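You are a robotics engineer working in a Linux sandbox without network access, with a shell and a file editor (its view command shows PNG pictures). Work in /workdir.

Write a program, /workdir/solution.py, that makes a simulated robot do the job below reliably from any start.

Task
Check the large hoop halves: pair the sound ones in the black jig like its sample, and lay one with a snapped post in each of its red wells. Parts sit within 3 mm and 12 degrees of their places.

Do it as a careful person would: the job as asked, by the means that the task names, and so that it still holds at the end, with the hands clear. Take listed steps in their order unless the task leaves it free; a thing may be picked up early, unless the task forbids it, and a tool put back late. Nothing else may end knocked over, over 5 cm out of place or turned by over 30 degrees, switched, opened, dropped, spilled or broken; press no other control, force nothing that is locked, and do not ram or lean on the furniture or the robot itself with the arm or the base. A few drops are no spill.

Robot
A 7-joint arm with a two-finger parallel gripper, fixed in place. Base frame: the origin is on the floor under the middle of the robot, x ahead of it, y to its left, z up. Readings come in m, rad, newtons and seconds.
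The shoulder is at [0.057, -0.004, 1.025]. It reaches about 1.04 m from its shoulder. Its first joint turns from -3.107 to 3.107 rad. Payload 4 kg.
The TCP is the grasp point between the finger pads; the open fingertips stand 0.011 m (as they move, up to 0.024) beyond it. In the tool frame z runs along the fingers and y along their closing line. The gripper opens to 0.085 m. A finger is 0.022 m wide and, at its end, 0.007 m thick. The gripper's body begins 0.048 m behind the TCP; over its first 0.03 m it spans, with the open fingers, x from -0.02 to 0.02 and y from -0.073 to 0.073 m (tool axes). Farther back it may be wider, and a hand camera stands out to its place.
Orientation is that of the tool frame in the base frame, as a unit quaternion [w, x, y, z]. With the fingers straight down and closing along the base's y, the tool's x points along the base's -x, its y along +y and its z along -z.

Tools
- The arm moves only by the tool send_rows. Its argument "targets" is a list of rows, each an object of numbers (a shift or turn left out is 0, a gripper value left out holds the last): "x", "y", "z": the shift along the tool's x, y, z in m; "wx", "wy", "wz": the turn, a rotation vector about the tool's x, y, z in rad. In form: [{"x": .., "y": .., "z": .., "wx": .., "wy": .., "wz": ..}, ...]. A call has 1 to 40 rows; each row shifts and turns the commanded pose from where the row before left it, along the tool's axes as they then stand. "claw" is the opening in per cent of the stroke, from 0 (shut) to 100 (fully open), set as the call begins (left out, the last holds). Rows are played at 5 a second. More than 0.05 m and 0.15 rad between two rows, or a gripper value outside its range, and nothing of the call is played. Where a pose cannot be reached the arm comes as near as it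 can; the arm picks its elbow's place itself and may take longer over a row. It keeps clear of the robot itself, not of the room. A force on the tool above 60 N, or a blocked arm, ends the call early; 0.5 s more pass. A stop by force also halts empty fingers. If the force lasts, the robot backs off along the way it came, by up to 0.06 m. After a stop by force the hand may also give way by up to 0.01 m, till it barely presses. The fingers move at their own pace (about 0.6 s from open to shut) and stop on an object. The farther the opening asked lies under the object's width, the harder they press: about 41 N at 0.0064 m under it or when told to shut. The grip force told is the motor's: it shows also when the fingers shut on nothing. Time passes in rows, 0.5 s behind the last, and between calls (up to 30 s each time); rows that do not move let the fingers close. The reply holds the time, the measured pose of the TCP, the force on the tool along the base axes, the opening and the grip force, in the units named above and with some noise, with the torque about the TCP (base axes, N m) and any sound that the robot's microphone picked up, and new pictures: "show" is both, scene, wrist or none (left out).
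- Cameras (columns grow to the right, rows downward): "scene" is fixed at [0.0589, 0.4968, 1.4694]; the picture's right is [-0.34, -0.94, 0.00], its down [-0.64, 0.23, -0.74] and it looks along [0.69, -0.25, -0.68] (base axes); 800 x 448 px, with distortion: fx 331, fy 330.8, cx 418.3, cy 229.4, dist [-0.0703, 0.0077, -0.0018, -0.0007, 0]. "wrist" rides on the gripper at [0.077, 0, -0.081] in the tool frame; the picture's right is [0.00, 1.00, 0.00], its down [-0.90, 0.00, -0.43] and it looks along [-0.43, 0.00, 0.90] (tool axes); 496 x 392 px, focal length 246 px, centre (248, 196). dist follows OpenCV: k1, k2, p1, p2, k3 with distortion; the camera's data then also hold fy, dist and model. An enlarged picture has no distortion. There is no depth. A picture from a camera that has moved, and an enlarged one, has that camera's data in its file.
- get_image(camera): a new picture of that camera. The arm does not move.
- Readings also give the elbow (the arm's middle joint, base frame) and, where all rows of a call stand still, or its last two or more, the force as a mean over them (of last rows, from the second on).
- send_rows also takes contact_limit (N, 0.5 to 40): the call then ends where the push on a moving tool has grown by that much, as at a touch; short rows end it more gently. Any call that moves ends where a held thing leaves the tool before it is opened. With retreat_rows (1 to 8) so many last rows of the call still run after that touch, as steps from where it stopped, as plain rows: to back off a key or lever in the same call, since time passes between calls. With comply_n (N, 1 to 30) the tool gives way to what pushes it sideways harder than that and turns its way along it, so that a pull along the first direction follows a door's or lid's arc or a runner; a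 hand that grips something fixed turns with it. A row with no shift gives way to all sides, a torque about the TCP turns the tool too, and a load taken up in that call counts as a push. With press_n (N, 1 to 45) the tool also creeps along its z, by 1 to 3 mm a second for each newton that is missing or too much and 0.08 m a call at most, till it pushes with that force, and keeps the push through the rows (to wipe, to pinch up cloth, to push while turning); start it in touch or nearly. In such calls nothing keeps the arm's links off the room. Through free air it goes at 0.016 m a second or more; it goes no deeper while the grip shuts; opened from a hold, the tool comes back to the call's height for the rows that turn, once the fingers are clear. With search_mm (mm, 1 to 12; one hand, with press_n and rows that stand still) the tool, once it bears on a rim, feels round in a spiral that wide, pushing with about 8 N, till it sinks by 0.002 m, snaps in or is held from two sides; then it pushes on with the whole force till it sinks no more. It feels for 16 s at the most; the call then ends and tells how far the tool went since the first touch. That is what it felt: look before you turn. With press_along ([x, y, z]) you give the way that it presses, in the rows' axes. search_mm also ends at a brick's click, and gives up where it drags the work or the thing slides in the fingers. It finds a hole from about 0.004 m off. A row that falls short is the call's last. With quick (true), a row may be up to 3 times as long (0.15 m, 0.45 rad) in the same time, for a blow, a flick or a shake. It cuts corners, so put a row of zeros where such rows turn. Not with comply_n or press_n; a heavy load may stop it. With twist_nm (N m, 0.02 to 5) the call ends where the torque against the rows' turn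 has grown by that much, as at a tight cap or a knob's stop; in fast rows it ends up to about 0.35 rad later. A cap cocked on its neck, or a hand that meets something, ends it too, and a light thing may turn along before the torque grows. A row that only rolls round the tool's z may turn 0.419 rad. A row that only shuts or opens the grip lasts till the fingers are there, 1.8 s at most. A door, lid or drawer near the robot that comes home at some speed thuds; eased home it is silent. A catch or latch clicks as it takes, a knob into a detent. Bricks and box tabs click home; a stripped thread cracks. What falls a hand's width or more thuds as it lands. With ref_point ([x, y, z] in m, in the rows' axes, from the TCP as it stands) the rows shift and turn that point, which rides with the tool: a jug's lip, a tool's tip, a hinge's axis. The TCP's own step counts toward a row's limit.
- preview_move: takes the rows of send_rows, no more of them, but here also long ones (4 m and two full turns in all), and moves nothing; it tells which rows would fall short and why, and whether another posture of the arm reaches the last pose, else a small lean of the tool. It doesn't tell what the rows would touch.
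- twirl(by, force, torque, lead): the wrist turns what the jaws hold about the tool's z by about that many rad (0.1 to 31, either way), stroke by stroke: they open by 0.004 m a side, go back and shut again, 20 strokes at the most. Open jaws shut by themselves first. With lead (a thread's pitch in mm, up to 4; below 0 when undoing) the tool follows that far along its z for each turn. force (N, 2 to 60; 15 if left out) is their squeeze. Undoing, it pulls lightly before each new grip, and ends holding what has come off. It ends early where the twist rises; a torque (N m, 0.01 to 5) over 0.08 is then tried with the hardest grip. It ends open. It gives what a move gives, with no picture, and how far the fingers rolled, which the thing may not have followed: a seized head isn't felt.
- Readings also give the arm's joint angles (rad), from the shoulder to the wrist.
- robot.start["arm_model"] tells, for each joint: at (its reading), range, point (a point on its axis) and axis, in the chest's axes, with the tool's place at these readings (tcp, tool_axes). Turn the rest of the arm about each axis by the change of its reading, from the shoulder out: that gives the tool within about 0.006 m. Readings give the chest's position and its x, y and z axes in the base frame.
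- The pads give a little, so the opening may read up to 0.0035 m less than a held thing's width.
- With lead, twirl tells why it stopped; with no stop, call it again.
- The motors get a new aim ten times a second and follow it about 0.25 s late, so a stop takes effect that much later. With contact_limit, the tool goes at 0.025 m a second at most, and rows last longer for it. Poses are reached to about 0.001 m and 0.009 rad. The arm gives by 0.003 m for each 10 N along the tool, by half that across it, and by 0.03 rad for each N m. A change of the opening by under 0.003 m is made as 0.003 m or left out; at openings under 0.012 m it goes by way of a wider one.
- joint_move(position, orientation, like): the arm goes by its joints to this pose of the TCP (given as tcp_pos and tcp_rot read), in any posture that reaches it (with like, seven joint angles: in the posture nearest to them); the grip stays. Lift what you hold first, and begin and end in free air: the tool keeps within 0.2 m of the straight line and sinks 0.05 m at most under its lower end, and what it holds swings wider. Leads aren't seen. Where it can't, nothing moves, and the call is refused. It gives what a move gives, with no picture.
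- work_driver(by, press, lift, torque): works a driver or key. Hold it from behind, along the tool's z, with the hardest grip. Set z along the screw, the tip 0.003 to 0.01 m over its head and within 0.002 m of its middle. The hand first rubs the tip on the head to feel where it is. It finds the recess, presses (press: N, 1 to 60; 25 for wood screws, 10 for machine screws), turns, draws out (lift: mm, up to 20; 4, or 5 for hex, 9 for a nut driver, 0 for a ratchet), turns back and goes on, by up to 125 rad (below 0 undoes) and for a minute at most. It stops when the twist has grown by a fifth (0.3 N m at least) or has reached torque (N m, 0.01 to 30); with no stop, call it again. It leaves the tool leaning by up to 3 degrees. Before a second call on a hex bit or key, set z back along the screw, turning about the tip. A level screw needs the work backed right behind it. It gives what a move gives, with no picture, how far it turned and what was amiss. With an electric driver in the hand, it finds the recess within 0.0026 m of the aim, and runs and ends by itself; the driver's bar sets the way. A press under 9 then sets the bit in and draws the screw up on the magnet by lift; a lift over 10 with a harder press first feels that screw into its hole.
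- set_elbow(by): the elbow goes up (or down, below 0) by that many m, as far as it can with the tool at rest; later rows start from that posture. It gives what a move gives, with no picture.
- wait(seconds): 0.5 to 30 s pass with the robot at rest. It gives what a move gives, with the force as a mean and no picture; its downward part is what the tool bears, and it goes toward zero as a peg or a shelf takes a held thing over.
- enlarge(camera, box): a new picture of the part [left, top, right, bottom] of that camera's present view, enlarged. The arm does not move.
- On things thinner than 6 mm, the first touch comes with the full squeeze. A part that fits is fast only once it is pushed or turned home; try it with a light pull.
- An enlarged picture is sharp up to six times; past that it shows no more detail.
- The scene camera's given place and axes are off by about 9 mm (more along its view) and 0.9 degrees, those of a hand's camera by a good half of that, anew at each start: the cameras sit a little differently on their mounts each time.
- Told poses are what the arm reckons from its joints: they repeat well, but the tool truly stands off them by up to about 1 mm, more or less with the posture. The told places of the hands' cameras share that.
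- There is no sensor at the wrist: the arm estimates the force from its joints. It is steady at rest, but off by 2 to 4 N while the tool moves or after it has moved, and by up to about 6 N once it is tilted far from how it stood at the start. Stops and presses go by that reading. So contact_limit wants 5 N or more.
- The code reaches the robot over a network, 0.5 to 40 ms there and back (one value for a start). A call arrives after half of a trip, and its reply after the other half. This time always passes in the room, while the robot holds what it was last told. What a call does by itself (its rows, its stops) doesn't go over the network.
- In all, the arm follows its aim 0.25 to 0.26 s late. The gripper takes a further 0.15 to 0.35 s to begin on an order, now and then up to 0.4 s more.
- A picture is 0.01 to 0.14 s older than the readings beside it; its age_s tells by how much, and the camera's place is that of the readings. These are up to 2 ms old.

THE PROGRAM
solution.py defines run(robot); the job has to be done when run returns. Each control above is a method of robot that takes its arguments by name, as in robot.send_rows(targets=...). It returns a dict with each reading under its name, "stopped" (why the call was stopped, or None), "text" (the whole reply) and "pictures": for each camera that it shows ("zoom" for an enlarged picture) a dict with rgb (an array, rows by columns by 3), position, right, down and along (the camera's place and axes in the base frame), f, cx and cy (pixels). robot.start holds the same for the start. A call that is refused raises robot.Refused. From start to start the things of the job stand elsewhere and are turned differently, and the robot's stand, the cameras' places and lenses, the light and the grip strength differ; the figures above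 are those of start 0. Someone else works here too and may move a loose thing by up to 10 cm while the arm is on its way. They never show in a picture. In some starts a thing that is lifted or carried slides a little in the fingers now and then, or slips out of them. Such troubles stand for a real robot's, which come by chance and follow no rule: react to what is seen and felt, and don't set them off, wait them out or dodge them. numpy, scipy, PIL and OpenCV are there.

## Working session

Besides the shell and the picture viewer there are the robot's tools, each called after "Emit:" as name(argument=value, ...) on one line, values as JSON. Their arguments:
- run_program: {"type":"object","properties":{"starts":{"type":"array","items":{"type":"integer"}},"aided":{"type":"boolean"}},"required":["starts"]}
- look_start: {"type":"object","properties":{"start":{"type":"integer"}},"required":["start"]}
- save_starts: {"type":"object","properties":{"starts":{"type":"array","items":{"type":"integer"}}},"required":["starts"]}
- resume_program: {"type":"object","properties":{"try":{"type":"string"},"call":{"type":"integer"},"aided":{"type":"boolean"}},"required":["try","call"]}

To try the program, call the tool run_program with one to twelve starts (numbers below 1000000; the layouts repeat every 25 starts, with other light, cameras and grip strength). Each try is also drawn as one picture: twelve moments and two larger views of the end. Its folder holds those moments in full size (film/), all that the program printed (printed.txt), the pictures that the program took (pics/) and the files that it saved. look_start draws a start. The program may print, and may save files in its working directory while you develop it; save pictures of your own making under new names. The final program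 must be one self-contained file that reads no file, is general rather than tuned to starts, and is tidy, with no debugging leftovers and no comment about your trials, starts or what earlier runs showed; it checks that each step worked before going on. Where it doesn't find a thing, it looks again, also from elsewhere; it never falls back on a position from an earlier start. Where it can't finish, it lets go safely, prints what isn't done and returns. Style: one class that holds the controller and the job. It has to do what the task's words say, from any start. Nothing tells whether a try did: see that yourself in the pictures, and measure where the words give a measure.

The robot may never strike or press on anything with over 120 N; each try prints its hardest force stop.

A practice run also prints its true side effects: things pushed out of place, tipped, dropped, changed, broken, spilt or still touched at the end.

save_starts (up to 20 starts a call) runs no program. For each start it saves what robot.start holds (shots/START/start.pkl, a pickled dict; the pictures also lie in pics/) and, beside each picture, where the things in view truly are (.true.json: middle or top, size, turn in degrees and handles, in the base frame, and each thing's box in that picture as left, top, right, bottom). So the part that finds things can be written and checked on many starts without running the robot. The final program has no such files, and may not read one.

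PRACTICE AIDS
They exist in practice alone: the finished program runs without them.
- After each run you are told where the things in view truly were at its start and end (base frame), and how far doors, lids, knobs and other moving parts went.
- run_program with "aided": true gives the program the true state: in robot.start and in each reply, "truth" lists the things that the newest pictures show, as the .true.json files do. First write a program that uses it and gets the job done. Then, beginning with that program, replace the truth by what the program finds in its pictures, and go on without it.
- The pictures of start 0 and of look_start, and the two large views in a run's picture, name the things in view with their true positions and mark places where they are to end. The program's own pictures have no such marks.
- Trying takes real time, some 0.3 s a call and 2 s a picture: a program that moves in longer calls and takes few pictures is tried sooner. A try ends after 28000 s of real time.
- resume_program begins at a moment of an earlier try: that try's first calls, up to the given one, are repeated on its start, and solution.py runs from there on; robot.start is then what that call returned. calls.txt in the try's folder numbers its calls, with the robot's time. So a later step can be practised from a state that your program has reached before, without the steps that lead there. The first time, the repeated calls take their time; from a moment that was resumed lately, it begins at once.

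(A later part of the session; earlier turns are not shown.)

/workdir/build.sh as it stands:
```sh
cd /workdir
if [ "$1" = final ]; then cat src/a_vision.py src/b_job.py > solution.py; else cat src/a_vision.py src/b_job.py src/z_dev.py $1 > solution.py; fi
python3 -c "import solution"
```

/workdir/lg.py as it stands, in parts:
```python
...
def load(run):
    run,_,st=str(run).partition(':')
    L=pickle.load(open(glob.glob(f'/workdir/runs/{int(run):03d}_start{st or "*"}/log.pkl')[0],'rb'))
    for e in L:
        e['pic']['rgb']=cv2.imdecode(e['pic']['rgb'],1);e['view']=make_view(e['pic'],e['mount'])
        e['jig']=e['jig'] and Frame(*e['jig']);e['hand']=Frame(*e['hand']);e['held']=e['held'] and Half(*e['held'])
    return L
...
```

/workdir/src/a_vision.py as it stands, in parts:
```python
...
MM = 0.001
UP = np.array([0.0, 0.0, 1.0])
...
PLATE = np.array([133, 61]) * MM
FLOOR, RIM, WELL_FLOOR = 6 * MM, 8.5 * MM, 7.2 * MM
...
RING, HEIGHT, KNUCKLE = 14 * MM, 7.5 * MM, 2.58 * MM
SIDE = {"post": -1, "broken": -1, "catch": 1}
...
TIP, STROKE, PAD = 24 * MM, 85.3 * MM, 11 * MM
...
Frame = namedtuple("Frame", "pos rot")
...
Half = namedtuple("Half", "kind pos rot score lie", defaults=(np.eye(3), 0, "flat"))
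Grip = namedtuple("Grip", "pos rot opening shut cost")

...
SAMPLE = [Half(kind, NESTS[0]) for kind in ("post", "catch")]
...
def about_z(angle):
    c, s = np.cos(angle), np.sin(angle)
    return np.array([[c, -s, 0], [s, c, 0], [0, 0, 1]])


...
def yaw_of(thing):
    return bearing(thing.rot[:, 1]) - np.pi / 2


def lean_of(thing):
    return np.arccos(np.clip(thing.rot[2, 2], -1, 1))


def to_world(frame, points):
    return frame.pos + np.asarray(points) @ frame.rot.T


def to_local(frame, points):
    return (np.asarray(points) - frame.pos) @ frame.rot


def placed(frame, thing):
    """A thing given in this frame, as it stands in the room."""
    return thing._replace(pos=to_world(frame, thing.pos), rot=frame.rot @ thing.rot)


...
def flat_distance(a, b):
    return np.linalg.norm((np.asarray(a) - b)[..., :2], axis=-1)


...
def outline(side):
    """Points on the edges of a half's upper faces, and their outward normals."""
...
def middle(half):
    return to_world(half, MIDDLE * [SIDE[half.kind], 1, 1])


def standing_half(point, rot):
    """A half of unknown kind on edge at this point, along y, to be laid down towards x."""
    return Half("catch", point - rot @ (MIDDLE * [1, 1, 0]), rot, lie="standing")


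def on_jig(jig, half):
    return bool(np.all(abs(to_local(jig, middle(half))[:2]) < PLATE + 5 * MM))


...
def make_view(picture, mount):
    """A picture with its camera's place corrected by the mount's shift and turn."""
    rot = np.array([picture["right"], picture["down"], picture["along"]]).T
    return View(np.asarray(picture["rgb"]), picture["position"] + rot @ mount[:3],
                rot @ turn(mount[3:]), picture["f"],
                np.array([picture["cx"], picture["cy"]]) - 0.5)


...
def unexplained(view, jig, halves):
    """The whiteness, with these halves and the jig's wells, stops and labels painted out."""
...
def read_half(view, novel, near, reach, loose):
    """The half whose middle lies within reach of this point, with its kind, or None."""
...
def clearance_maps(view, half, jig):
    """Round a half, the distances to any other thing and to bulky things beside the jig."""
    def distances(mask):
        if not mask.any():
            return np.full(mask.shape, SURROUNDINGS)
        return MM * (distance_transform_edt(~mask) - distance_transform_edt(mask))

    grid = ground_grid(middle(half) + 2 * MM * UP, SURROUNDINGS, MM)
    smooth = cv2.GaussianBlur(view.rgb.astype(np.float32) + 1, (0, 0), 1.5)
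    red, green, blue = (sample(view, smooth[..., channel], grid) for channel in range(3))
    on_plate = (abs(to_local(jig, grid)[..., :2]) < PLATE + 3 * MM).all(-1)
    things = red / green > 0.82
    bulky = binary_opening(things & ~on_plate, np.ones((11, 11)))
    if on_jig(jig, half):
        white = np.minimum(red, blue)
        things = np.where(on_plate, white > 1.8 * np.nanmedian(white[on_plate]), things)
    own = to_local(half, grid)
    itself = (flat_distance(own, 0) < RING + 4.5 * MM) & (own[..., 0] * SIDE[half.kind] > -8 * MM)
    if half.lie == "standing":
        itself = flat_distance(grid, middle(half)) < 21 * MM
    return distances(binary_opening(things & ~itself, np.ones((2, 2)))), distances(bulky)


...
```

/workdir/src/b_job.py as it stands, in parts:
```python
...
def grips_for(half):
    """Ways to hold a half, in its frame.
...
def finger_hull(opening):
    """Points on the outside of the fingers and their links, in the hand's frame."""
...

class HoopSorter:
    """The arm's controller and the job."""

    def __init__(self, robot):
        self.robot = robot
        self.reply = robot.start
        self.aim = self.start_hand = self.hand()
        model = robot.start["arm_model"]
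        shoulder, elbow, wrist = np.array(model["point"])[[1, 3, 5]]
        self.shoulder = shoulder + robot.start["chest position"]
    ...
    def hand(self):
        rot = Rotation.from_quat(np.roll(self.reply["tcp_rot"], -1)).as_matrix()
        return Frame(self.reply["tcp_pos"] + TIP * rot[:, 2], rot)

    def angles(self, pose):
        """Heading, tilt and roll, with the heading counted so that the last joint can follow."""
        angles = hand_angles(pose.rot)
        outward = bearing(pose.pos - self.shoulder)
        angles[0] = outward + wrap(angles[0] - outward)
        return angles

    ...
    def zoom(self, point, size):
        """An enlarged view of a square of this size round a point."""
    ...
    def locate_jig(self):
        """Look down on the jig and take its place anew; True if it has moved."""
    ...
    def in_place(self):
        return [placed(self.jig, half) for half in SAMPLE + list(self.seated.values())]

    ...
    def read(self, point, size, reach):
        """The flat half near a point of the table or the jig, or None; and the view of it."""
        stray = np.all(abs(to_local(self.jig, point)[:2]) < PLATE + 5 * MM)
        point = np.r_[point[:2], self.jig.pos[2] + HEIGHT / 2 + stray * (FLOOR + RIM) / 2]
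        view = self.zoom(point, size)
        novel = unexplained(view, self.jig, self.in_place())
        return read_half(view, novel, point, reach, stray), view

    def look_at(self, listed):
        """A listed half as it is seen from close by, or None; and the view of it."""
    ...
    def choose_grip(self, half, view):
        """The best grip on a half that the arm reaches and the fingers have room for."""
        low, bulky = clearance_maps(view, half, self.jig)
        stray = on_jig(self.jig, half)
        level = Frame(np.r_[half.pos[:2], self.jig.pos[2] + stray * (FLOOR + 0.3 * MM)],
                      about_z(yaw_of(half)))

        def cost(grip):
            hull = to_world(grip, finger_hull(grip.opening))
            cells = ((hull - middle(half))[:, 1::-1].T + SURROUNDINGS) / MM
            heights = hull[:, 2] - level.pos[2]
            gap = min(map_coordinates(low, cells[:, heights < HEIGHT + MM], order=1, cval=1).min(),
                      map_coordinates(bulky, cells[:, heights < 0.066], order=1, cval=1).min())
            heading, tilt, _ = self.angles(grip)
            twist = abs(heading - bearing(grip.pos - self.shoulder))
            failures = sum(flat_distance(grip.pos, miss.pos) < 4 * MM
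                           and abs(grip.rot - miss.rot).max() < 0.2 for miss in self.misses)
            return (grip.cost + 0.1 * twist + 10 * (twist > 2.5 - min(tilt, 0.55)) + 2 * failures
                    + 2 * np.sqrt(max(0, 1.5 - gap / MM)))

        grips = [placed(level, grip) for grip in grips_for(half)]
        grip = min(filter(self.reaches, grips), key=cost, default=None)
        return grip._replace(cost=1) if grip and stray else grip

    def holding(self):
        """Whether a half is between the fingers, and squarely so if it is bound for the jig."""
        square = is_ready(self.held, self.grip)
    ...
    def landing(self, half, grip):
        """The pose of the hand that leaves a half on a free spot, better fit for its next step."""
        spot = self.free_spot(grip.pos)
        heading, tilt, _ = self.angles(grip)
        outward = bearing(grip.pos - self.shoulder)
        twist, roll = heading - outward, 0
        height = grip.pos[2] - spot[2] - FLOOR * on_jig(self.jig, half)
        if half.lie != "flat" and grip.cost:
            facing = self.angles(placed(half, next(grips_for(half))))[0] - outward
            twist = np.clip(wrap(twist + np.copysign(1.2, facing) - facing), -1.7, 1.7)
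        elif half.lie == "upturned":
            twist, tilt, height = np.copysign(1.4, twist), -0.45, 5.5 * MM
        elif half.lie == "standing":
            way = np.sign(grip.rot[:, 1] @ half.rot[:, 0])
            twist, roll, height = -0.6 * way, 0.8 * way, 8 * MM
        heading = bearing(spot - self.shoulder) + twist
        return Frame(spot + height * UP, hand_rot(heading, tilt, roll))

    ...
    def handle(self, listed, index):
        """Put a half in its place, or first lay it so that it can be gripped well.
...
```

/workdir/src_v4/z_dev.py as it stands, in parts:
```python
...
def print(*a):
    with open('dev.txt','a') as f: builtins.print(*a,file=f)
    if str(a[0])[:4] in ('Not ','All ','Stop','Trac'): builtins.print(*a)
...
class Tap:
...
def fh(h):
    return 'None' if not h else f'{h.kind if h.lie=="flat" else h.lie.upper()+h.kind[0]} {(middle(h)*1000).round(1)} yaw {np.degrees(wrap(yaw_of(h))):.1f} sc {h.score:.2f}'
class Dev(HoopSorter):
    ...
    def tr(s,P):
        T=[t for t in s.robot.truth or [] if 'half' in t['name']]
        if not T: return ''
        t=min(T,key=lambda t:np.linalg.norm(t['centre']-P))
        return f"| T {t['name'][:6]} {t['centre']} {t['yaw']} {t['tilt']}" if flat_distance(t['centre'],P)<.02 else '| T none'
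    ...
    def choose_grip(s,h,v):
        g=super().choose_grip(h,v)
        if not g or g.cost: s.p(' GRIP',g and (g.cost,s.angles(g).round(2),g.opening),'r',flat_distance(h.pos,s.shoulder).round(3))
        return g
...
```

View /tmp/m.png

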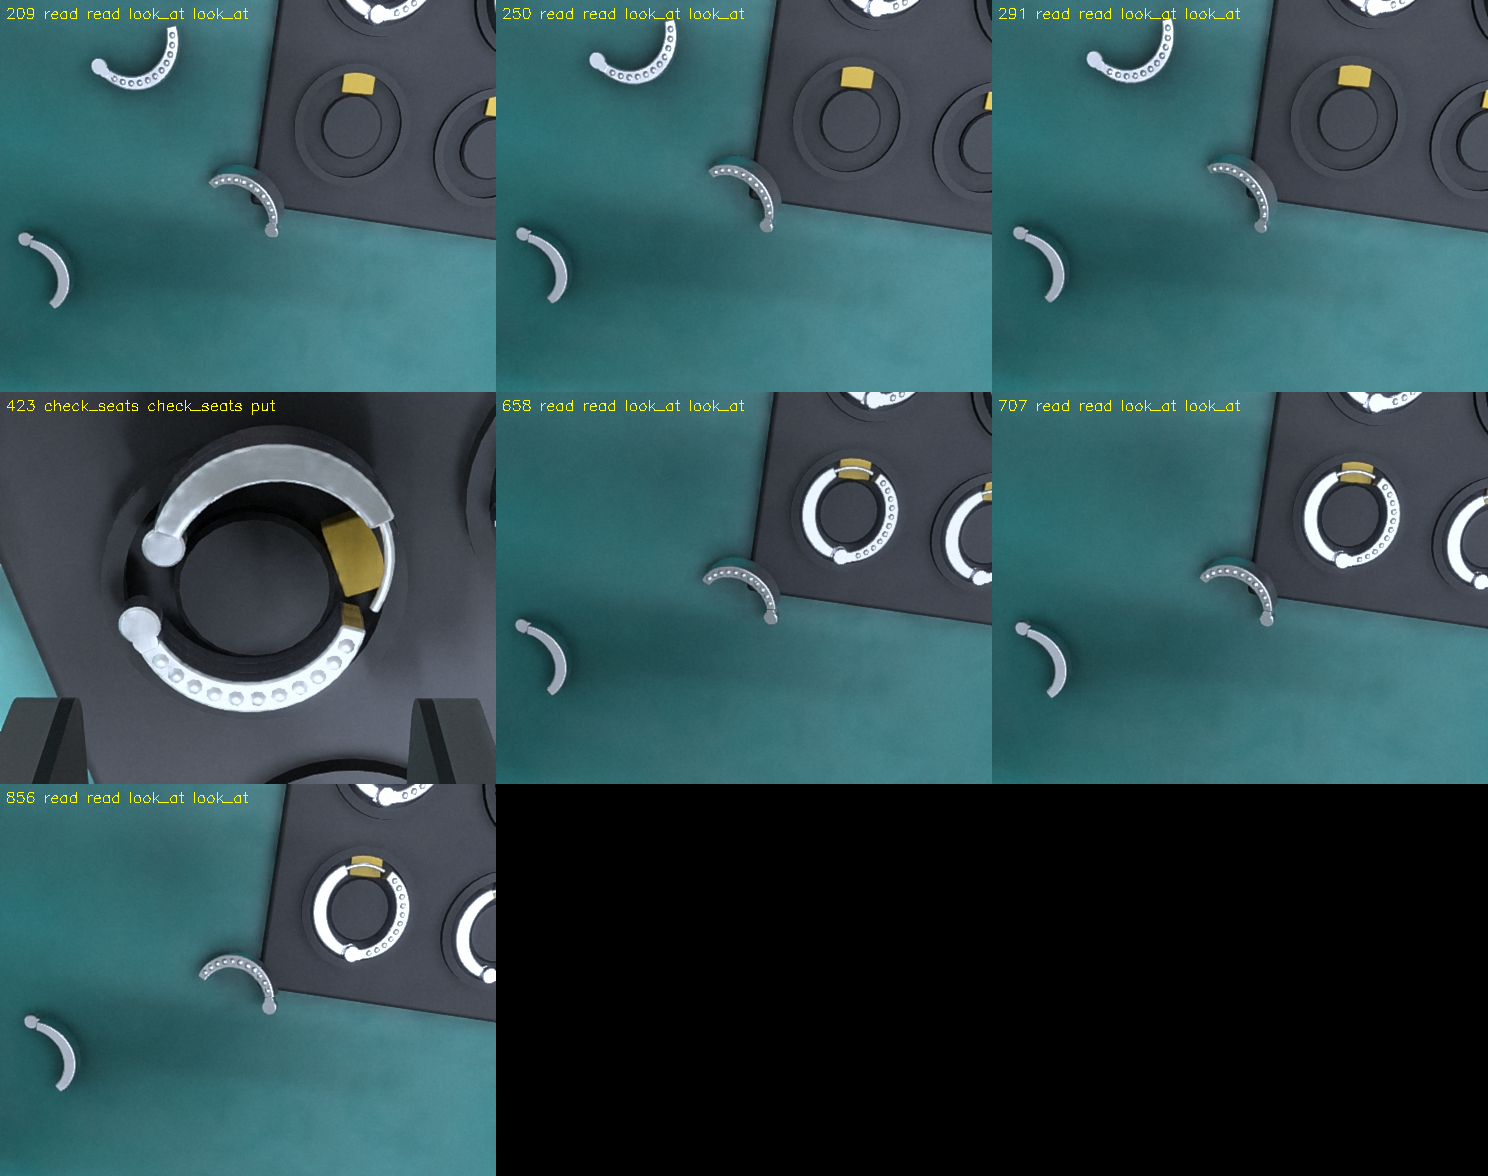

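```bash
cd /workdir && cat src/x_base.py | head -60; echo ------; cat src/x4.py | head -60; cat > t26.py <<'E'
from lg import *
import glob
for d in sorted(glob.glob('runs/0[23]*_start*/log.pkl')):
    run,st=d.split('/')[1].split('_start')
    if int(run)<19: continue
    L=pickle.load(open(d,'rb'))
    for e in L:
        if 'look_at' not in e['stack'] or e['jig'] is None or 'seated' not in e: continue
        jig=Frame(*e['jig']); p=e['point']
        if not np.all(abs(to_local(jig,p)[:2])<PLATE+15*MM): continue
        e['pic']['rgb']=cv2.imdecode(e['pic']['rgb'],1); v=make_view(e['pic'],e['mount'])
        inp=[placed(jig,h) for h in SAMPLE+[Half(*x) for x in e['seated'].values()]]
        h=read_half(v,unexplained(v,jig,inp),p,6*MM,True)
        T=[t for t in e['truth'] or [] if 'half' in t['name']]
        t=min(T,key=lambda t:np.linalg.norm(t['centre']-p)) if T else None
        print(run,st,e['n'],h and (h.kind,(to_local(jig,middle(h))*1000).round(1),'lean',round(np.degrees(lean_of(h))),round(h.score,2)),t and ((to_local(jig,t['centre'])*1000).round(1),t['tilt']))
E
python3 t26.py
```

```text
import pickle
TIP = 24 * MM
FLIP = np.diag([1.0, -1.0, -1.0])
def hand_rot(heading, tilt=0.0, roll=0.0):
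    return about_z(heading) @ FLIP @ turn([0, tilt, 0]) @ turn([roll, 0, 0])
def hand_angles(rot):
    heading, tilt, roll = Rotation.from_matrix(rot @ FLIP).as_euler("ZYX")
    return np.array([heading, -tilt, roll])
class J:
    def __init__(s, robot):
        s.robot=robot; s.reply=robot.start; s.aim=s.hand(); s.mount=np.zeros(6); s.log=[]
        s.shoulder=np.array([.06,0,1.025])
    def hand(s):
        rot=Rotation.from_quat(s.reply['tcp_rot'],scalar_first=True).as_matrix()
        return Frame(s.reply['tcp_pos']+TIP*rot[:,2],rot)
    def angles(s,f):
        a=hand_angles(f.rot); az=bearing(f.pos-s.shoulder); a[0]=az+wrap(a[0]-az); return a
    def move(s,*goals,step=.045,rest=1,gain=.4,**kw):
        rows=[]
        for g in goals:
            p0,a0,a1=s.aim.pos,s.angles(s.aim),s.angles(g)
            n=int(max(np.linalg.norm(g.pos-p0)/step,np.abs(a1-a0).sum()/.14))+1
            for k in np.arange(1,n+1)/n:
                f=Frame(p0+k*(g.pos-p0),hand_rot(*(a0+k*(a1-a0))))
                d=to_local(s.aim,to_world(f,-TIP*UP))+TIP*UP
                rows.append(dict(zip(('x','y','z','wx','wy','wz'),map(float,np.r_[d,Rotation.from_matrix(s.aim.rot.T@f.rot).as_rotvec()]))))
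                s.aim=f
        rows+=[{'x':0}]*rest
        while len(rows)>40:
            s.robot.send_rows(targets=rows[:38],**({'claw':kw['claw']} if 'claw' in kw else {})); rows=rows[38:]
        s.reply=r=s.robot.send_rows(targets=rows,**kw)
        h=s.hand()
        if r['stopped'] or 'out of reach' in r['text']: gain=1; print('STOP',r['text'])
        s.aim=Frame(s.aim.pos+gain*(h.pos-s.aim.pos),turn(gain*Rotation.from_matrix(h.rot@s.aim.rot.T).as_rotvec())@s.aim.rot)
        return r
    def st(s,tag):
        r=s.reply;print(tag,r['t'],(s.hand().pos*1000).round(1),hand_angles(s.hand().rot).round(3),r['wrist_force'],r['gripper_width'],r['finger_force'],r['joint angles'],[l for l in r['text'].split('\n') if 'sound' in l or 'heard' in l])
    def zoom(s,P,size=.05,tag=''):
        w=s.robot.start['pictures']['wrist']
        R0=Rotation.from_quat(s.robot.start['tcp_rot'],scalar_first=True).as_matrix();h0=Frame(s.robot.start['tcp_pos']+TIP*R0[:,2],R0)
        v=make_view(w,s.mount);h=s.hand()
        v=v._replace(pos=to_world(h,to_local(h0,v.pos)),rot=h.rot@R0.T@v.rot)
        u=project(v,P);hh=max(33,size/2/pixel_size(v,P));hw=hh*496/392
        r=s.robot.enlarge(camera='wrist',box=[int(u[0]-hw),int(u[1]-hh),int(u[0]+hw),int(u[1]+hh)])
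        s.truth=r.get('truth');s.log.append((tag,r['pictures']['zoom'],P,s.mount))
        return make_view(r['pictures']['zoom'],s.mount)
    def tr(s,P):
        return min(s.truth,key=lambda t:flat_distance(t['centre'],P)+('half' not in t['name']))
    def settle(s,goal,tol=.35*MM):
        s.move(goal)
        for i in range(10):
            e=s.hand().pos-goal.pos
            print('   err',(e*1000).round(2),((s.aim.pos-goal.pos)*1000).round(2))
            if np.linalg.norm(e[:2])<tol and abs(e[2])<.6*MM: break
            g=goal._replace(pos=goal.pos-.3*e)
            s.move(g._replace(pos=g.pos+2*MM*UP),g,gain=.2)
def run(robot):
    np.set_printoptions(suppress=True,linewidth=200,precision=4)
    s=J(robot)
------

def run(robot):
    np.set_printoptions(suppress=True,linewidth=200,precision=4)
    r=robot.start
    ims=[]
    for o in (None,34,31,28,25,22,38,22.7):
        if o: r=robot.send_rows(targets=[{},{}],claw=o/.853)
        z=robot.enlarge(camera='wrist',box=[188,190,308,285])
        ims.append(z['pictures']['zoom']['rgb'])
        builtins.print(o,r['stopped'],r['tcp_pos'],r['wrist_force'],r['gripper_width'],r['finger_force'],[(t['centre'],t['yaw'],t['tilt']) for t in z['truth'] if flat_distance(t['centre'],r['tcp_pos'])<.04])
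    cv2.imwrite('seq.png',np.vstack([np.hstack(ims[:4]),np.hstack(ims[4:])])[...,::-1])
020 25 122 ('post', array([-32.9,  -4.2,  10.2]), 'lean', 1, np.float64(0.9)) (array([-30.9,  -2.8,  10.4]), 0)
020 25 200 ('post', array([ 30.5, -11.4,  12.1]), 'lean', 9, np.float64(0.93)) (array([ 33.1, -10.7,  12.4]), 12)
020 25 236 ('post', array([27.3, -6.1, 11.7]), 'lean', 6, np.float64(0.93)) (array([29. , -2.5, 12.4]), 9)
020 25 314 ('post', array([ 46.7, -40.5,  11.9]), 'lean', 1, np.float64(0.87)) (array([ 48.1, -41.5,  13.4]), 0)
020 25 412 None (array([23.1,  8.2, 15.4]), 90)
020 25 414 None (array([23.1,  8.2, 15.4]), 90)
020 25 580 None (array([25.1, 15.5, 11.4]), 49)
020 25 623 ('catch', array([22.3, 13.2, 10.3]), 'lean', 18, np.float64(1.0)) (array([21.3, 15.2, 11.4]), 19)
020 25 665 ('catch', array([24. , 13.5, 11.1]), 'lean', 34, np.float64(0.91)) (array([23.3, 15.2, 11.4]), 34)
020 25 792 ('post', array([-102.9,  -30.6,   12. ]), 'lean', 2, np.float64(0.91)) (array([-100.9,  -27.4,   13.4]), 0)
020 25 1075 None (array([24.2, 15.2, 11.4]), 44)
020 25 1127 ('catch', array([22.3, 13.7, 10.5]), 'lean', 19, np.float64(1.0)) (array([22. , 15.9, 11.4]), 20)
020 26 194 ('catch', array([-124.5,  -26. ,   10.7]), 'lean', 48, np.float64(0.88)) (array([-124.4,  -24.4,    9.6]), 51)
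020 26 236 ('catch', array([-128.8,  -25.4,   11.7]), 'lean', 36, np.float64(0.77)) (array([-125.5,  -24.4,    9.6]), 51)
020 26 278 None (array([-124.5,  -25. ,    9.6]), 56)
020 26 463 ('catch', array([  6.4, -30.9,   9.9]), 'lean', 1, np.float64(0.92)) (array([  5.8, -29.5,   8.6]), 0)
020 26 564 ('catch', array([  5. , -37.1,  11.6]), 'lean', 1, np.float64(1.0)) (array([  4.5, -35.3,  11.6]), 0)
020 26 696 ('post', array([-43.7, -56.5,   9.8]), 'lean', 17, np.float64(0.87)) (array([-41.4, -57.4,   8.6]), 18)
020 26 880 ('catch', array([-127. ,  -25.3,   10. ]), 'lean', 18, np.float64(1.0)) (array([-127.3,  -23.6,    9.6]), 20)
020 26 929 ('catch', array([-127.5,  -26.1,   10. ]), 'lean', 16, np.float64(1.0)) (array([-128.2,  -24.4,    9.6]), 19)
020 26 978 ('catch', array([-127.8,  -28.2,   10.4]), 'lean', 18, np.float64(1.0)) (array([-128.3,  -26.4,    9.6]), 20)
020 26 1028 ('broken', array([-139. ,  -22.9,    7.5]), 'lean', 12, np.float64(0.91)) (array([-138.2,  -23.4,    2.6]), 180)
020 26 1032 ('broken', array([-139.4,  -22.9,    8.3]), 'lean', 12, np.float64(0.91)) (array([-138.2,  -23.4,    2.6]), 180)
020 26 1085 ('broken', array([-139.8,  -23.4,    7.3]), 'lean', 12, np.float64(0.91)) (array([-139.3,  -23.6,    2.6]), 180)
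020 26 1089 ('broken', array([-139.9,  -23.4,    7.4]), 'lean', 12, np.float64(0.91)) (array([-139.3,  -23.6,    2.6]), 180)
020 26 1141 ('broken', array([-140.6,  -20.3,    7.9]), 'lean', 13, np.float64(0.91)) (array([-139.9,  -21.4,    2.6]), 180)
020 26 1145 ('broken', array([-140.5,  -20.4,    7.5]), 'lean', 12, np.float64(0.91)) (array([-139.9,  -21.4,    2.6]), 180)
020 26 1198 ('broken', array([-140.7,  -21.1,    7.3]), 'lean', 13, np.float64(0.91)) (array([-140.7,  -21.6,    2.6]), 180)
020 26 1202 ('broken', array([-140.8,  -20.8,    7.3]), 'lean', 13, np.float64(0.91)) (array([-140.7,  -21.6,    2.6]), 180)
020 26 1486 ('catch', array([ 67.3, -37. ,  10.5]), 'lean', 3, np.float64(0.92)) (array([ 67. , -36.4,   8.6]), 180)
020 26 1488 ('catch', array([ 67.2, -37.1,  10.4]), 'lean', 3, np.float64(0.94)) (array([ 67. , -36.4,   8.6]), 180)
020 27 143 ('broken', array([20.7, 23.2, 13.3]), 'lean', 3, np.float64(0.91)) (array([20.3, 22.8, 11.9]), 164)
020 27 149 ('broken', array([20.8, 23.4, 14.6]), 'lean', 4, np.float64(0.91)) (array([20.3, 22.8, 11.9]), 164)
020 27 338 None (array([-1.7,  7.2, 12.9]), 90)
020 27 362 None (array([42.5, 19.1,  9.9]), 0)
020 27 426 None (array([-1.6,  7.6, 12.9]), 90)
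020 27 451 None (array([ 25.1, -58.5,   7.9]), 24)
020 27 457 ('post', array([ 23.2, -59.4,   8.7]), 'lean', 24, np.float64(0.91)) (array([ 25.1, -58.5,   7.9]), 24)
020 27 534 ('post', array([ 22.9, -59.4,   8.9]), 'lean', 19, np.float64(0.91)) (array([ 25.2, -58.6,   8.9]), 19)
020 27 573 None (array([-1.7,  7.3, 12.9]), 90)
020 27 601 None (array([-1.6,  7.1, 12.9]), 90)
020 27 603 None (array([ 25.3, -60.9,   7.9]), 21)
020 27 609 ('post', array([ 23.3, -61.9,   8.6]), 'lean', 21, np.float64(0.91)) (array([ 25.3, -60.9,   7.9]), 21)
020 27 652 None (array([-1.6,  7.3, 12.9]), 90)
020 27 684 None (array([-1.8,  7.5, 12.9]), 90)
020 27 686 None (array([54.3, 18.5,  9.9]), 0)
020 27 772 None (array([-1.9,  7.2, 12.9]), 90)
020 27 802 None (array([54.4, 18.6,  9.9]), 0)
020 27 808 ('catch', array([-75. , -50.8,  10.6]), 'lean', 3, np.float64(0.88)) (array([-75.7, -53.3,   9.9]), 180)
020 27 853 None (array([-1.7,  7.1, 12.9]), 90)
020 27 890 None (array([-1.6,  7.4, 12.9]), 90)
020 27 892 None (array([54.4, 18.4,  9.9]), 0)
020 27 894 None (array([54.4, 18.4,  9.9]), 0)
020 27 960 None (array([-1.9,  7.4, 12.9]), 90)
020 27 991 None (array([-1.6,  7.3, 12.9]), 90)
020 27 993 None (array([-57.6, -28.6,   9.9]), 0)
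020 27 995 None (array([54.4, 18.3,  9.9]), 0)
020 27 1001 ('post', array([-60. , -29.9,   9.8]), 'lean', 1, np.float64(0.91)) (array([-57.6, -28.6,   9.9]), 0)
020 27 1046 None (array([-1.6,  7.3, 12.9]), 90)
020 27 1084 None (array([-1.5,  7.2, 12.9]), 90)
020 27 1086 None (array([-1.5,  7.2, 12.9]), 90)
020 27 1170 None (array([-1.7,  7.2, 12.9]), 90)
020 27 1203 None (array([-1.8,  7.4, 12.9]), 90)
020 27 1205 None (array([54.2, 18.4,  9.9]), 0)
020 27 1372 None (array([54.5, 17.9,  9.9]), 0)
020 27 1449 None (array([ -7.6, -30. ,   9.9]), 0)
020 27 1451 None (array([ 42.4, -29. ,   9.9]), 0)
020 27 1515 None (array([104.5,  20.1,  10.9]), 0)
020 27 1517 None (array([104.5,  20.1,  10.9]), 0)
020 27 1528 None (array([104.4,  20.1,  10.9]), 0)
020 27 1530 None (array([104.4,  20.1,  10.9]), 0)
020 27 1545 None (array([ -7.9, -29.8,   9.9]), 0)
020 27 1547 None (array([ 42.1, -29. ,   9.9]), 0)
020 27 1549 None (array([ 42.1, -29. ,   9.9]), 0)
020 27 1551 None (array([104.3,  19.9,  10.9]), 0)
020 27 1553 None (array([104.3,  19.9,  10.9]), 0)
020 27 1623 None (array([105.1, -28.9,  10.9]), 0)
020 27 1625 None (array([105.1, -28.9,  10.9]), 0)
020 27 1627 None (array([104.2,  20.1,  10.9]), 0)
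020 27 1629 None (array([104.2,  20.1,  10.9]), 0)
020 27 1640 None (array([105.5, -29. ,  10.9]), 0)
020 27 1642 None (array([104.6,  20. ,  10.9]), 0)
020 27 1660 None (array([ -7.8, -29.7,   9.9]), 0)
020 27 1662 None (array([105.2, -28.9,  10.9]), 0)
020 27 1664 None (array([105.2, -28.9,  10.9]), 0)
020 27 1666 None (array([105.2, -28.9,  10.9]), 0)
020 27 1721 None (array([104.1, -27.7,  10.9]), 0)
020 27 1723 None (array([104.1, -27.7,  10.9]), 0)
020 27 1725 None (array([104.2,  20.3,  10.9]), 0)
020 27 1727 None (array([104.2,  20.3,  10.9]), 0)
020 27 1744 None (array([104.2, -27.8,  10.9]), 0)
020 27 1746 None (array([104.3,  20.2,  10.9]), 0)
020 27 1761 None (array([ -7.8, -29.8,   9.9]), 0)
020 27 1763 None (array([104.2, -28. ,  10.9]), 0)
020 27 1765 None (array([104.2, -28. ,  10.9]), 0)
020 27 1767 None (array([104.3,  20. ,  10.9]), 0)
020 27 1769 None (array([104.3,  20. ,  10.9]), 0)
020 27 1819 None (array([104.2, -28.1,  10.9]), 0)
020 27 1821 None (array([104.3,  19.9,  10.9]), 0)
020 27 1823 None (array([104.3,  19.9,  10.9]), 0)
020 27 1838 None (array([104.3, -27.9,  10.9]), 0)
020 27 1840 None (array([104.4,  20.1,  10.9]), 0)
020 27 1852 None (array([104.4, -27.7,  10.9]), 0)
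020 27 1854 None (array([104.4, -27.7,  10.9]), 0)
020 27 1856 None (array([104.5,  20.3,  10.9]), 0)
020 28 87 ('post', array([-59.7,  19.9,  10.7]), 'lean', 9, np.float64(0.93)) (array([-58.2,  19.7,  11.7]), 10)
020 28 161 ('post', array([-70.4,  16.6,  11.8]), 'lean', 18, np.float64(0.97)) (array([-68.1,  16.7,  12.7]), 21)
020 28 238 None (array([-89. ,  -3.3,  16.7]), 90)
020 28 240 None (array([-89. ,  -3.3,  16.7]), 90)
020 28 279 None (array([-84.1,   3.7,  15.7]), 90)
020 28 281 None (array([-84.1,   3.7,  15.7]), 90)
020 28 398 ('post', array([-59.4,  18.5,   9.9]), 'lean', 8, np.float64(0.94)) (array([-57.1,  19.7,  11.7]), 9)
020 28 490 ('catch', array([-33.2,  10.9,  10.5]), 'lean', 12, np.float64(1.0)) (array([-34.2,  11.7,  11.7]), 12)
020 28 588 ('post', array([ 28.5, -26.1,  11. ]), 'lean', 12, np.float64(0.96)) (array([ 30.9, -26.5,  12.7]), 17)
020 29 176 None (array([-74.8, -46.2,  15.8]), 90)
020 29 178 None (array([-74.8, -46.2,  15.8]), 90)
020 29 328 None (array([-59.8, -32.2,  17.8]), 90)
020 29 330 None (array([-59.8, -32.2,  17.8]), 90)
020 29 496 None (array([-142.8,  -32.3,    9.8]), 90)
020 29 498 None (array([-142.8,  -32.3,    9.8]), 90)
020 29 754 None (array([-45.7,  16.8,   9.8]), 0)
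020 29 762 ('catch', array([-137.6,  -41. ,    4.2]), 'lean', 29, np.float64(1.0)) (array([-137.8,  -40. ,    7.8]), 31)
020 29 823 None (array([-123.3,  -33.1,   10.8]), 69)
020 29 825 ('catch', array([-30.4, -46.2,  11.2]), 'lean', 9, np.float64(1.0)) (array([-31.3, -45.3,  11.8]), 9)
020 29 871 None (array([-123.2,  -33.4,   10.8]), 69)
020 29 873 None (array([-123.2,  -33.4,   10.8]), 69)
020 30 298 ('catch', array([-115.7,  -60.9,    8.6]), 'lean', 34, np.float64(1.0)) (array([-116. ,  -61.3,    7.9]), 35)
020 30 344 ('catch', array([-116. ,  -60.7,   11.1]), 'lean', 31, np.float64(0.81)) (array([-116. ,  -61.3,    7.9]), 35)
020 30 521 ('catch', array([102.5,   1.9,  12.3]), 'lean', 6, np.float64(1.0)) (array([54.9, 17.6,  9.9]), 0)
020 30 638 None (array([-24.1, -43.3,  15.9]), 90)
020 30 640 None (array([-24.1, -43.3,  15.9]), 90)
020 30 781 ('post', array([-22.6, -33.6,  12.2]), 'lean', 17, np.float64(0.91)) (array([-20.1, -33.4,  12.9]), 19)
020 30 881 None (array([-24.9, -33.6,  16.9]), 67)
020 30 883 None (array([-24.9, -33.6,  16.9]), 67)
020 30 1096 ('post', array([-12.1, -45.1,  10.7]), 'lean', 9, np.float64(0.89)) (array([-10.2, -44.7,  11.9]), 10)
022 27 89 None (array([-76. ,  11. ,  16.3]), 90)
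022 27 91 None (array([-76. ,  11. ,  16.3]), 90)
022 27 206 ('post', array([-71.1,  15.3,  12.2]), 'lean', 11, np.float64(0.96)) (array([-69.2,  17.1,  13.3]), 15)
022 27 317 None (array([-28.4,   7.9,  16.3]), 90)
022 27 319 None (array([-28.4,   7.9,  16.3]), 90)
022 27 474 ('catch', array([ 62. , -13.1,   3.9]), 'lean', 11, np.float64(0.97)) (array([ 58.9, -13.1,  10.3]), 180)
022 27 482 ('catch', array([ 61.3, -11.7,  10.6]), 'lean', 3, np.float64(0.88)) (array([ 58.9, -13.1,  10.3]), 180)
022 27 687 ('catch', array([92.8, -7.4, 11.2]), 'lean', 38, np.float64(0.88)) (array([92. , -7. , 12.3]), 41)
022 27 727 ('catch', array([89.7, -7. , 11.4]), 'lean', 38, np.float64(0.92)) (array([88.8, -6.1, 12.3]), 40)
022 27 769 None (array([88.8, -6.9, 12.3]), 41)
022 27 1114 ('post', array([-10.3, -30.5,   9.1]), 'lean', 1, np.float64(0.93)) (array([ -7.8, -29. ,  10.3]), 0)
022 32 144 ('catch', array([  9.7, -67.2,   6. ]), 'lean', 35, np.float64(0.92)) (array([ -59.6, -117.4,    3.5]), 0)
022 32 152 ('catch', array([  9.4, -67.2,   5.4]), 'lean', 36, np.float64(0.92)) (array([ -59.6, -117.4,    3.5]), 0)
022 32 242 ('catch', array([  7.5, -69.6,   4.4]), 'lean', 32, np.float64(1.0)) (array([27.1,  5.2, 11.5]), 10)
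022 32 250 ('catch', array([28.5,  4.2, 10.6]), 'lean', 9, np.float64(1.0)) (array([27.1,  5.2, 11.5]), 10)
022 32 298 ('catch', array([  7.6, -69.7,   4.6]), 'lean', 32, np.float64(0.95)) (array([ -59.5, -117.3,    3.5]), 0)
022 32 355 ('broken', array([-20.9, -52.5,  21. ]), 'lean', 5, np.float64(0.94)) (array([ -59.7, -118.5,    3.5]), 0)
022 32 363 ('broken', array([-20.4, -54.9,  11.3]), 'lean', 2, np.float64(0.84)) (array([ -59.7, -118.5,    3.5]), 0)
022 32 514 ('broken', array([-32.3,  -7.4,  10.5]), 'lean', 2, np.float64(0.83)) (array([-58.5,  17.3,   9.5]), 0)
022 32 522 ('broken', array([-32.1,  -7.1,  10.4]), 'lean', 2, np.float64(0.83)) (array([-58.5,  17.3,   9.5]), 0)
022 32 756 ('broken', array([61.5, 23.2, 14.5]), 'lean', 14, np.float64(0.91)) (array([60.3, 22.9, 12.5]), 180)
022 32 762 ('broken', array([61.5, 23.4, 15.6]), 'lean', 13, np.float64(0.91)) (array([60.3, 22.9, 12.5]), 180)
022 32 984 ('post', array([ 16.6, -29.6,  10.9]), 'lean', 1, np.float64(0.87)) (array([ 18.2, -29.4,  12.5]), 0)
022 33 161 None (array([-26.4,   7.5,  15.4]), 97)
022 33 163 None (array([-26.4,   7.5,  15.4]), 97)
022 33 352 ('broken', array([-24. ,  22.1,  12. ]), 'lean', 9, np.float64(0.84)) (array([-22.3,  22.6,  11.4]), 166)
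022 33 356 ('broken', array([-23.6,  22.3,  11.8]), 'lean', 12, np.float64(0.84)) (array([-22.3,  22.6,  11.4]), 166)
022 33 654 None (array([ 57.3, -67.4,   8.4]), 90)
022 33 656 None (array([ 57.3, -67.4,   8.4]), 90)
022 33 800 ('catch', array([-41.5, -59.3,   9.3]), 'lean', 33, np.float64(0.98)) (array([-41.6, -59.2,   8.4]), 33)
022 33 845 ('catch', array([-41.6, -60.4,   8.5]), 'lean', 30, np.float64(1.0)) (array([-41.7, -60.4,   8.4]), 30)
022 33 890 ('catch', array([-41.4, -60.7,   8.5]), 'lean', 27, np.float64(1.0)) (array([-41.6, -61. ,   8.4]), 28)
022 33 984 ('catch', array([-98.8, -33.8,  12. ]), 'lean', 1, np.float64(0.95)) (array([-99.3, -33.5,  12.4]), 0)
022 33 1076 ('catch', array([-128.8,  -75. ,    5.1]), 'lean', 26, np.float64(1.0)) (array([-129.5,  -74.4,    7.4]), 27)
022 33 1119 ('catch', array([-129.1,  -75.3,    5.2]), 'lean', 26, np.float64(1.0)) (array([-129.5,  -74.5,    7.4]), 27)
022 33 1262 ('catch', array([-96.6, -41.7,  12.2]), 'lean', 1, np.float64(1.0)) (array([-96.8, -40.9,  12.4]), 1)
022 34 82 ('post', array([-35.9,  10.8,  10.8]), 'lean', 11, np.float64(0.91)) (array([-36.2,  12.9,  12.5]), 12)
022 34 164 ('post', array([-60.5,  18.6,  11.4]), 'lean', 8, np.float64(0.94)) (array([-58.3,  18.2,  12.5]), 9)
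022 34 247 None (array([-79.6,   2.2,  16.5]), 90)
022 34 249 None (array([-79.6,   2.2,  16.5]), 90)
022 34 373 None (array([-38.9,  -6.9,  17.5]), 64)
022 34 375 None (array([-38.9,  -6.9,  17.5]), 64)
022 34 498 ('post', array([-31. ,  -6.2,  10.2]), 'lean', 2, np.float64(0.9)) (array([-29.5,  -5.1,  10.5]), 0)
022 34 740 ('post', array([  6.2, -26.9,  10.9]), 'lean', 2, np.float64(0.87)) (array([  7.4, -27.6,  13.5]), 0)
022 36 174 ('post', array([41.6, 17. , 10.3]), 'lean', 1, np.float64(0.89)) (array([43.4, 18.5,  9.2]), 0)
022 36 348 ('catch', array([-42.3, -35.1,  11.4]), 'lean', 9, np.float64(1.0)) (array([-42.6, -33.5,  11.2]), 12)
022 36 479 ('catch', array([145.3, -32.5,   3.4]), 'lean', 1, np.float64(1.0)) (array([54.3, 18.5,  9.2]), 0)
022 36 571 ('catch', array([ 87.2, -73.4,   3.9]), 'lean', 0, np.float64(0.88)) (array([ 86.3, -75.4,   3.2]), 180)
022 36 575 ('catch', array([ 87.5, -73.4,   3.7]), 'lean', 1, np.float64(0.88)) (array([ 86.3, -75.4,   3.2]), 180)
022 36 692 ('catch', array([ 66.7, -34.9,  10.5]), 'lean', 3, np.float64(0.88)) (array([ 64.2, -32.6,   9.2]), 180)
022 36 696 ('catch', array([ 67. , -34.9,  10.6]), 'lean', 3, np.float64(0.88)) (array([ 64.2, -32.6,   9.2]), 180)
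022 36 863 ('post', array([ 75.1, -42.3,  10.8]), 'lean', 4, np.float64(0.9)) (array([ 76.8, -40.3,  10.2]), 4)
022 38 154 None (array([21. , 16.3, 16.9]), 102)
022 38 156 None (array([21. , 16.3, 16.9]), 102)
022 38 510 ('catch', array([-28.4, -31.8,  10.5]), 'lean', 17, np.float64(1.0)) (array([-29. , -31. ,  10.9]), 19)
022 38 558 ('catch', array([-28.2, -31.9,  10.5]), 'lean', 18, np.float64(1.0)) (array([-28.9, -30.8,  10.9]), 19)
022 38 605 ('catch', array([-28.5, -32.3,  10.3]), 'lean', 18, np.float64(1.0)) (array([-29.5, -31.3,  10.9]), 19)
022 38 700 ('catch', array([-28.4, -33. ,  10.5]), 'lean', 18, np.float64(1.0)) (array([-29.4, -32.5,  10.9]), 19)
022 38 750 ('catch', array([-29.4, -34.2,  10.3]), 'lean', 17, np.float64(1.0)) (array([-30.5, -33.2,  10.9]), 17)
022 38 798 ('catch', array([-29.2, -34.2,  10.3]), 'lean', 17, np.float64(1.0)) (array([-30.1, -33.4,  10.9]), 17)
022 38 850 ('catch', array([-29.4, -33.9,  10.4]), 'lean', 16, np.float64(1.0)) (array([-30.3, -33.2,  10.9]), 17)
022 38 900 ('catch', array([-29.6, -34.7,  11.1]), 'lean', 15, np.float64(1.0)) (array([-30.4, -34.4,  10.9]), 16)
022 38 951 ('catch', array([-29.2, -34.7,  10.4]), 'lean', 15, np.float64(1.0)) (array([-30.4, -33.7,  10.9]), 17)
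024 1000 72 ('post', array([-82.9,  -6.3,  11.1]), 'lean', 9, np.float64(0.87)) (array([-80.9,  -8. ,  12.1]), 9)
024 11010 485 ('catch', array([-94.2, -32.2,  12.5]), 'lean', 6, np.float64(0.94)) (array([-106.9,  -29.6,    9.6]), 0)
024 6005 489 ('broken', array([110.1, -31.4,  10.1]), 'lean', 1, np.float64(0.89)) (array([110.9, -30.9,  10.9]), 0)
024 9008 381 ('post', array([139.4, -20.9,   4.5]), 'lean', 24, np.float64(0.9)) (array([142.5, -18.8,   5.9]), 25)
024 9008 429 ('post', array([140.9, -23.7,   4.3]), 'lean', 22, np.float64(0.89)) (array([143.6, -21.9,   5.9]), 23)
024 9008 481 ('post', array([141.2, -24.5,   4.7]), 'lean', 22, np.float64(0.87)) (array([143.8, -22.9,   5.9]), 22)
024 9008 518 ('post', array([141. , -24.6,   4.8]), 'lean', 22, np.float64(0.89)) (array([143.8, -22.9,   5.9]), 22)
024 9008 674 ('post', array([141.4, -24.5,   4.3]), 'lean', 22, np.float64(0.89)) (array([143.6, -22.9,   5.9]), 22)
024 9008 804 ('post', array([140.9, -24.3,   4.4]), 'lean', 22, np.float64(0.89)) (array([143.7, -22.8,   5.9]), 22)
025 13012 163 ('catch', array([ 32. , -72.3,   7.2]), 'lean', 41, np.float64(0.98)) (array([ 31.5, -71.9,   8.8]), 42)
025 13012 202 ('catch', array([ 30.5, -73.4,   3.6]), 'lean', 1, np.float64(1.0)) (array([ 29.3, -72.8,   3.8]), 0)
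025 16015 109 None (array([-77.3, -39.8,  16.1]), 90)
025 16015 111 None (array([-77.3, -39.8,  16.1]), 90)
025 16015 535 ('catch', array([ 66.8, -36.3,  10.3]), 'lean', 2, np.float64(1.0)) (array([ 66.5, -35.1,  10.1]), 0)
025 16015 838 ('broken', array([102.3,  19.4,  10.5]), 'lean', 1, np.float64(0.87)) (array([103.5,  20. ,  11.1]), 0)
025 18017 203 ('post', array([-37.8, -75.6,   3.6]), 'lean', 1, np.float64(0.87)) (array([-36.1, -77.9,   3.8]), 0)
025 23022 466 ('catch', array([ 52.5, -31.2,  12.5]), 'lean', 2, np.float64(1.0)) (array([ 50.3, -30.6,  12.8]), 0)
029 289 264 ('post', array([40.2, 20.2, 10.9]), 'lean', 9, np.float64(0.94)) (array([43.5, 20.9, 11.6]), 10)
029 289 617 ('broken', array([106.3, -29.6,   9.8]), 'lean', 1, np.float64(0.93)) (array([107.3, -28. ,  10.6]), 0)
029 289 730 ('broken', array([106.3, -29.1,   9.5]), 'lean', 1, np.float64(0.93)) (array([107.4, -27.9,  10.6]), 0)
030 289 209 ('catch', array([-133.2,  -56.9,    9.2]), 'lean', 31, np.float64(0.97)) (array([-133.6,  -56.9,    7.9]), 31)
030 289 250 ('catch', array([-133.9,  -56.4,   12.2]), 'lean', 28, np.float64(0.86)) (array([-133.6,  -56.1,    7.9]), 34)
030 289 291 ('catch', array([-133.8,  -56.2,   12.6]), 'lean', 32, np.float64(0.86)) (array([-133.5,  -56. ,    6.9]), 38)
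030 289 457 ('catch', array([-45. , -31.9,  10.5]), 'lean', 3, np.float64(1.0)) (array([-45.3, -30.2,   9.9]), 0)
030 289 502 ('post', array([-65. , -24.6,  11.2]), 'lean', 1, np.float64(0.9)) (array([-62.6, -23.3,  12.9]), 0)
030 289 546 ('catch', array([-133.3,  -58.4,    9.2]), 'lean', 28, np.float64(0.98)) (array([-134.4,  -58.7,    7.9]), 28)
030 289 658 ('catch', array([-133.5,  -58.4,    9.4]), 'lean', 27, np.float64(1.0)) (array([-134.4,  -58.7,    7.9]), 28)
030 289 707 ('catch', array([-135.4,  -57.3,    9. ]), 'lean', 25, np.float64(0.98)) (array([-135.6,  -57.8,    7.9]), 26)
030 289 757 ('catch', array([-134.6,  -60.2,    8.5]), 'lean', 23, np.float64(1.0)) (array([-135.5,  -60.9,    7.9]), 24)
030 289 807 ('catch', array([-137.3,  -59.5,    8.8]), 'lean', 20, np.float64(1.0)) (array([-137.5,  -60.1,    7.9]), 20)
030 289 856 ('catch', array([-138.5,  -57.7,    8.9]), 'lean', 17, np.float64(1.0)) (array([-139.4,  -57.7,    7.9]), 17)
```

```bash
cd /workdir && cp -r src src_v5 && python3 - <<'E'
p='src/a_vision.py'; s=open(p).read()
def rep(a,b):
    global s
    assert s.count(a)==1,a
    s=s.replace(a,b)
rep('''def on_jig(jig, half):
    return bool(np.all(abs(to_local(jig, middle(half))[:2]) < PLATE + 5 * MM))
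''','''def laid_level(half, height):
    """The half without its lean, on a surface at this height."""
    level = half._replace(rot=about_z(yaw_of(half)))
    return level._replace(pos=np.r_[(half.pos + middle(half) - middle(level))[:2], height])


def beyond_plate(jig, points):
    return (abs(to_local(jig, points)[..., :2]) - PLATE).max(-1)


def on_jig(jig, half):
    """Whether a half lies on the jig or leans on its edge."""
    return bool(beyond_plate(jig, middle(half)) < 5 * MM or leans(half))
''')
rep('''def lean_of(thing):
    return np.arccos(np.clip(thing.rot[2, 2], -1, 1))
''','''def leans(thing):
    return thing.rot[2, 2] < np.cos(0.25)
''')
rep("on_plate = (abs(to_local(jig, grid)[..., :2]) < PLATE + 3 * MM).all(-1)","on_plate = beyond_plate(jig, grid) < 3 * MM")
rep('Grip = namedtuple("Grip", "pos rot opening shut cost")','''# A grip's level is the height over the table of the surface that it takes a half from.
Grip = namedtuple("Grip", "pos rot opening shut cost level", defaults=(0,))''')
open(p,'w').write(s)
p='src/b_job.py'; s=open(p).read()
rep('''class HoopSorter:
''','''def catches(grip, half):
    """Whether the pads come down beside a half and shut on enough of it."""
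    along, across, depth = to_local(grip, to_world(half, outline(SIDE[half.kind])[0])).T
    inset = np.minimum(PAD - abs(along), -depth)
    pinched = across[inset > 2 * MM]
    return (pinched.size > 0 and np.ptp(pinched) > grip.shut + 2 * MM
            and abs(across[inset > 0]).max() < grip.opening / 2 - MM)


def meets_plate(grip, jig):
    """Whether the fingers would touch the jig's plate as they come down and shut."""
    hull = to_world(grip, np.vstack([finger_hull(grip.opening * part) for part in (0, 0.5, 1)]))
    return np.any((beyond_plate(jig, hull) < MM) & (hull[:, 2] < jig.pos[2] + FLOOR + MM))


class HoopSorter:
''')
rep('''        stray = np.all(abs(to_local(self.jig, point)[:2]) < PLATE + 5 * MM)
        point = np.r_[point[:2], self.jig.pos[2] + HEIGHT / 2 + stray * (FLOOR + RIM) / 2]
        view = self.zoom(point, size)
        novel = unexplained(view, self.jig, self.in_place())
        return read_half(view, novel, point, reach, stray), view
''','''        beyond = beyond_plate(self.jig, point)
        low = np.r_[point[:2], self.jig.pos[2] + HEIGHT / 2]
        high = low + np.interp(beyond, (0, 18 * MM), ((FLOOR + RIM) / 2, 0)) * UP
        view = self.zoom(high, size)
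        novel = unexplained(view, self.jig, self.in_place())
        if beyond < 18 * MM:
            half = read_half(view, novel, high, reach, loose=True)
            if beyond < 0 or half and on_jig(self.jig, half):
                return half, view
        return read_half(view, novel, low, reach, loose=False), view
''')
rep('''        level = Frame(np.r_[half.pos[:2], self.jig.pos[2] + stray * (FLOOR + 0.3 * MM)],
                      about_z(yaw_of(half)))
''','')
rep("heights = hull[:, 2] - level.pos[2]","heights = hull[:, 2] - self.jig.pos[2] - grip.level")
rep('''                    + 2 * np.sqrt(max(0, 1.5 - gap / MM)))

        grips = [placed(level, grip) for grip in grips_for(half)]
''','''                    + 2 * np.sqrt(max(0, 1.5 - gap / MM))
                    + 6 * (leans(half) and not catches(grip, half)))

        grips = [placed(laid_level(half, self.jig.pos[2] + level), grip._replace(level=level))
                 for level in ((FLOOR + 0.3 * MM, 0) if stray else (0,)) for grip in grips_for(half)]
        if stray:
            grips = [grip for grip in grips if not meets_plate(grip, self.jig)]
''')
rep("failures = sum(flat_distance(grip.pos, miss.pos) < 4 * MM","failures = sum(np.linalg.norm(grip.pos - miss.pos) < 4 * MM")
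rep("height = grip.pos[2] - spot[2] - FLOOR * on_jig(self.jig, half)","height = grip.pos[2] - spot[2] - grip.level")
open(p,'w').write(s)
p='src/z_dev.py'; s=open(p).read()
rep("(g.cost,s.angles(g).round(2),g.opening),'r'","(g.cost,s.angles(g).round(2),g.opening,g.level,bool(leans(h)),bool(catches(g,h))),'r'")
open(p,'w').write(s)
E
cat > mk.py <<'E'
# build a dev program that resumes RUN:START at look_at call N and tries to fetch that half
import sys,pickle,glob,base64,os
S={}
for a in sys.argv[1:]:
    run,st,n=a.split(':')
    L=pickle.load(open(f'/workdir/runs/{int(run):03d}_start{st}/log.pkl','rb'))
    e=[e for e in L if e['n']==int(n)][0]
    S[a]={k:e[k] for k in ('mount','jig','seated','point','hand')}
model=pickle.load(open('/workdir/shots/0/start.pkl','rb'))['arm_model']
open('/workdir/src/x5.py','w').write(f'''
import base64
STATES,MODEL=pickle.loads(base64.b64decode({base64.b64encode(pickle.dumps((S,model)))!r}))
def run(robot):
    np.set_printoptions(suppress=True,linewidth=200,precision=4)
    tap=Tap(robot); r=robot.send_rows(targets=[{{'x':0}}],show='wrist'); tap.start=dict(r,arm_model=MODEL)
    s=tap.job=Dev(tap)
    name=min(STATES,key=lambda k:np.linalg.norm(STATES[k]['hand'][0]-s.hand().pos)); e=STATES[name]
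    s.mount,s.jig,s.seated=e['mount'],Frame(*e['jig']),{{k:Half(*v) for k,v in e['seated'].items()}}
    try:
        h=standing_half(np.r_[e['point'][:2],s.jig.pos[2]],np.eye(3))
        for k in range(6):
            h=s.look_at(h)[0]
            if h is None: builtins.print(name,'lost',k); break
            n=len(s.misses); s.handle(h,None)
            if len(s.misses)==n:
                h=s.spot and s.look_at(standing_half(np.r_[s.spot.pos[:2],s.jig.pos[2]],np.eye(3)))[0]
                builtins.print(name,'fetched at try',k+1,fh(h),s.spot and s.tr(s.spot.pos)); break
        s.locate_jig()
    except Exception: print(traceback.format_exc())
    pickle.dump(tap.log,open('log.pkl','wb'))
''')
os.system('sh /workdir/build.sh src/x5.py')
E
python3 mk.py 30:289:209 30:289:291 24:9008:381 22:32:144 20:26:194 20:30:298 20:27:457 22:27:687 22:33:800 22:33:1076 22:38:510 20:28:161 20:29:762 25:13012:163; awk 'length>100' src/a_vision.py src/b_job.py
```

```text
                 for level in ((FLOOR + 0.3 * MM, 0) if stray else (0,)) for grip in grips_for(half)]
```

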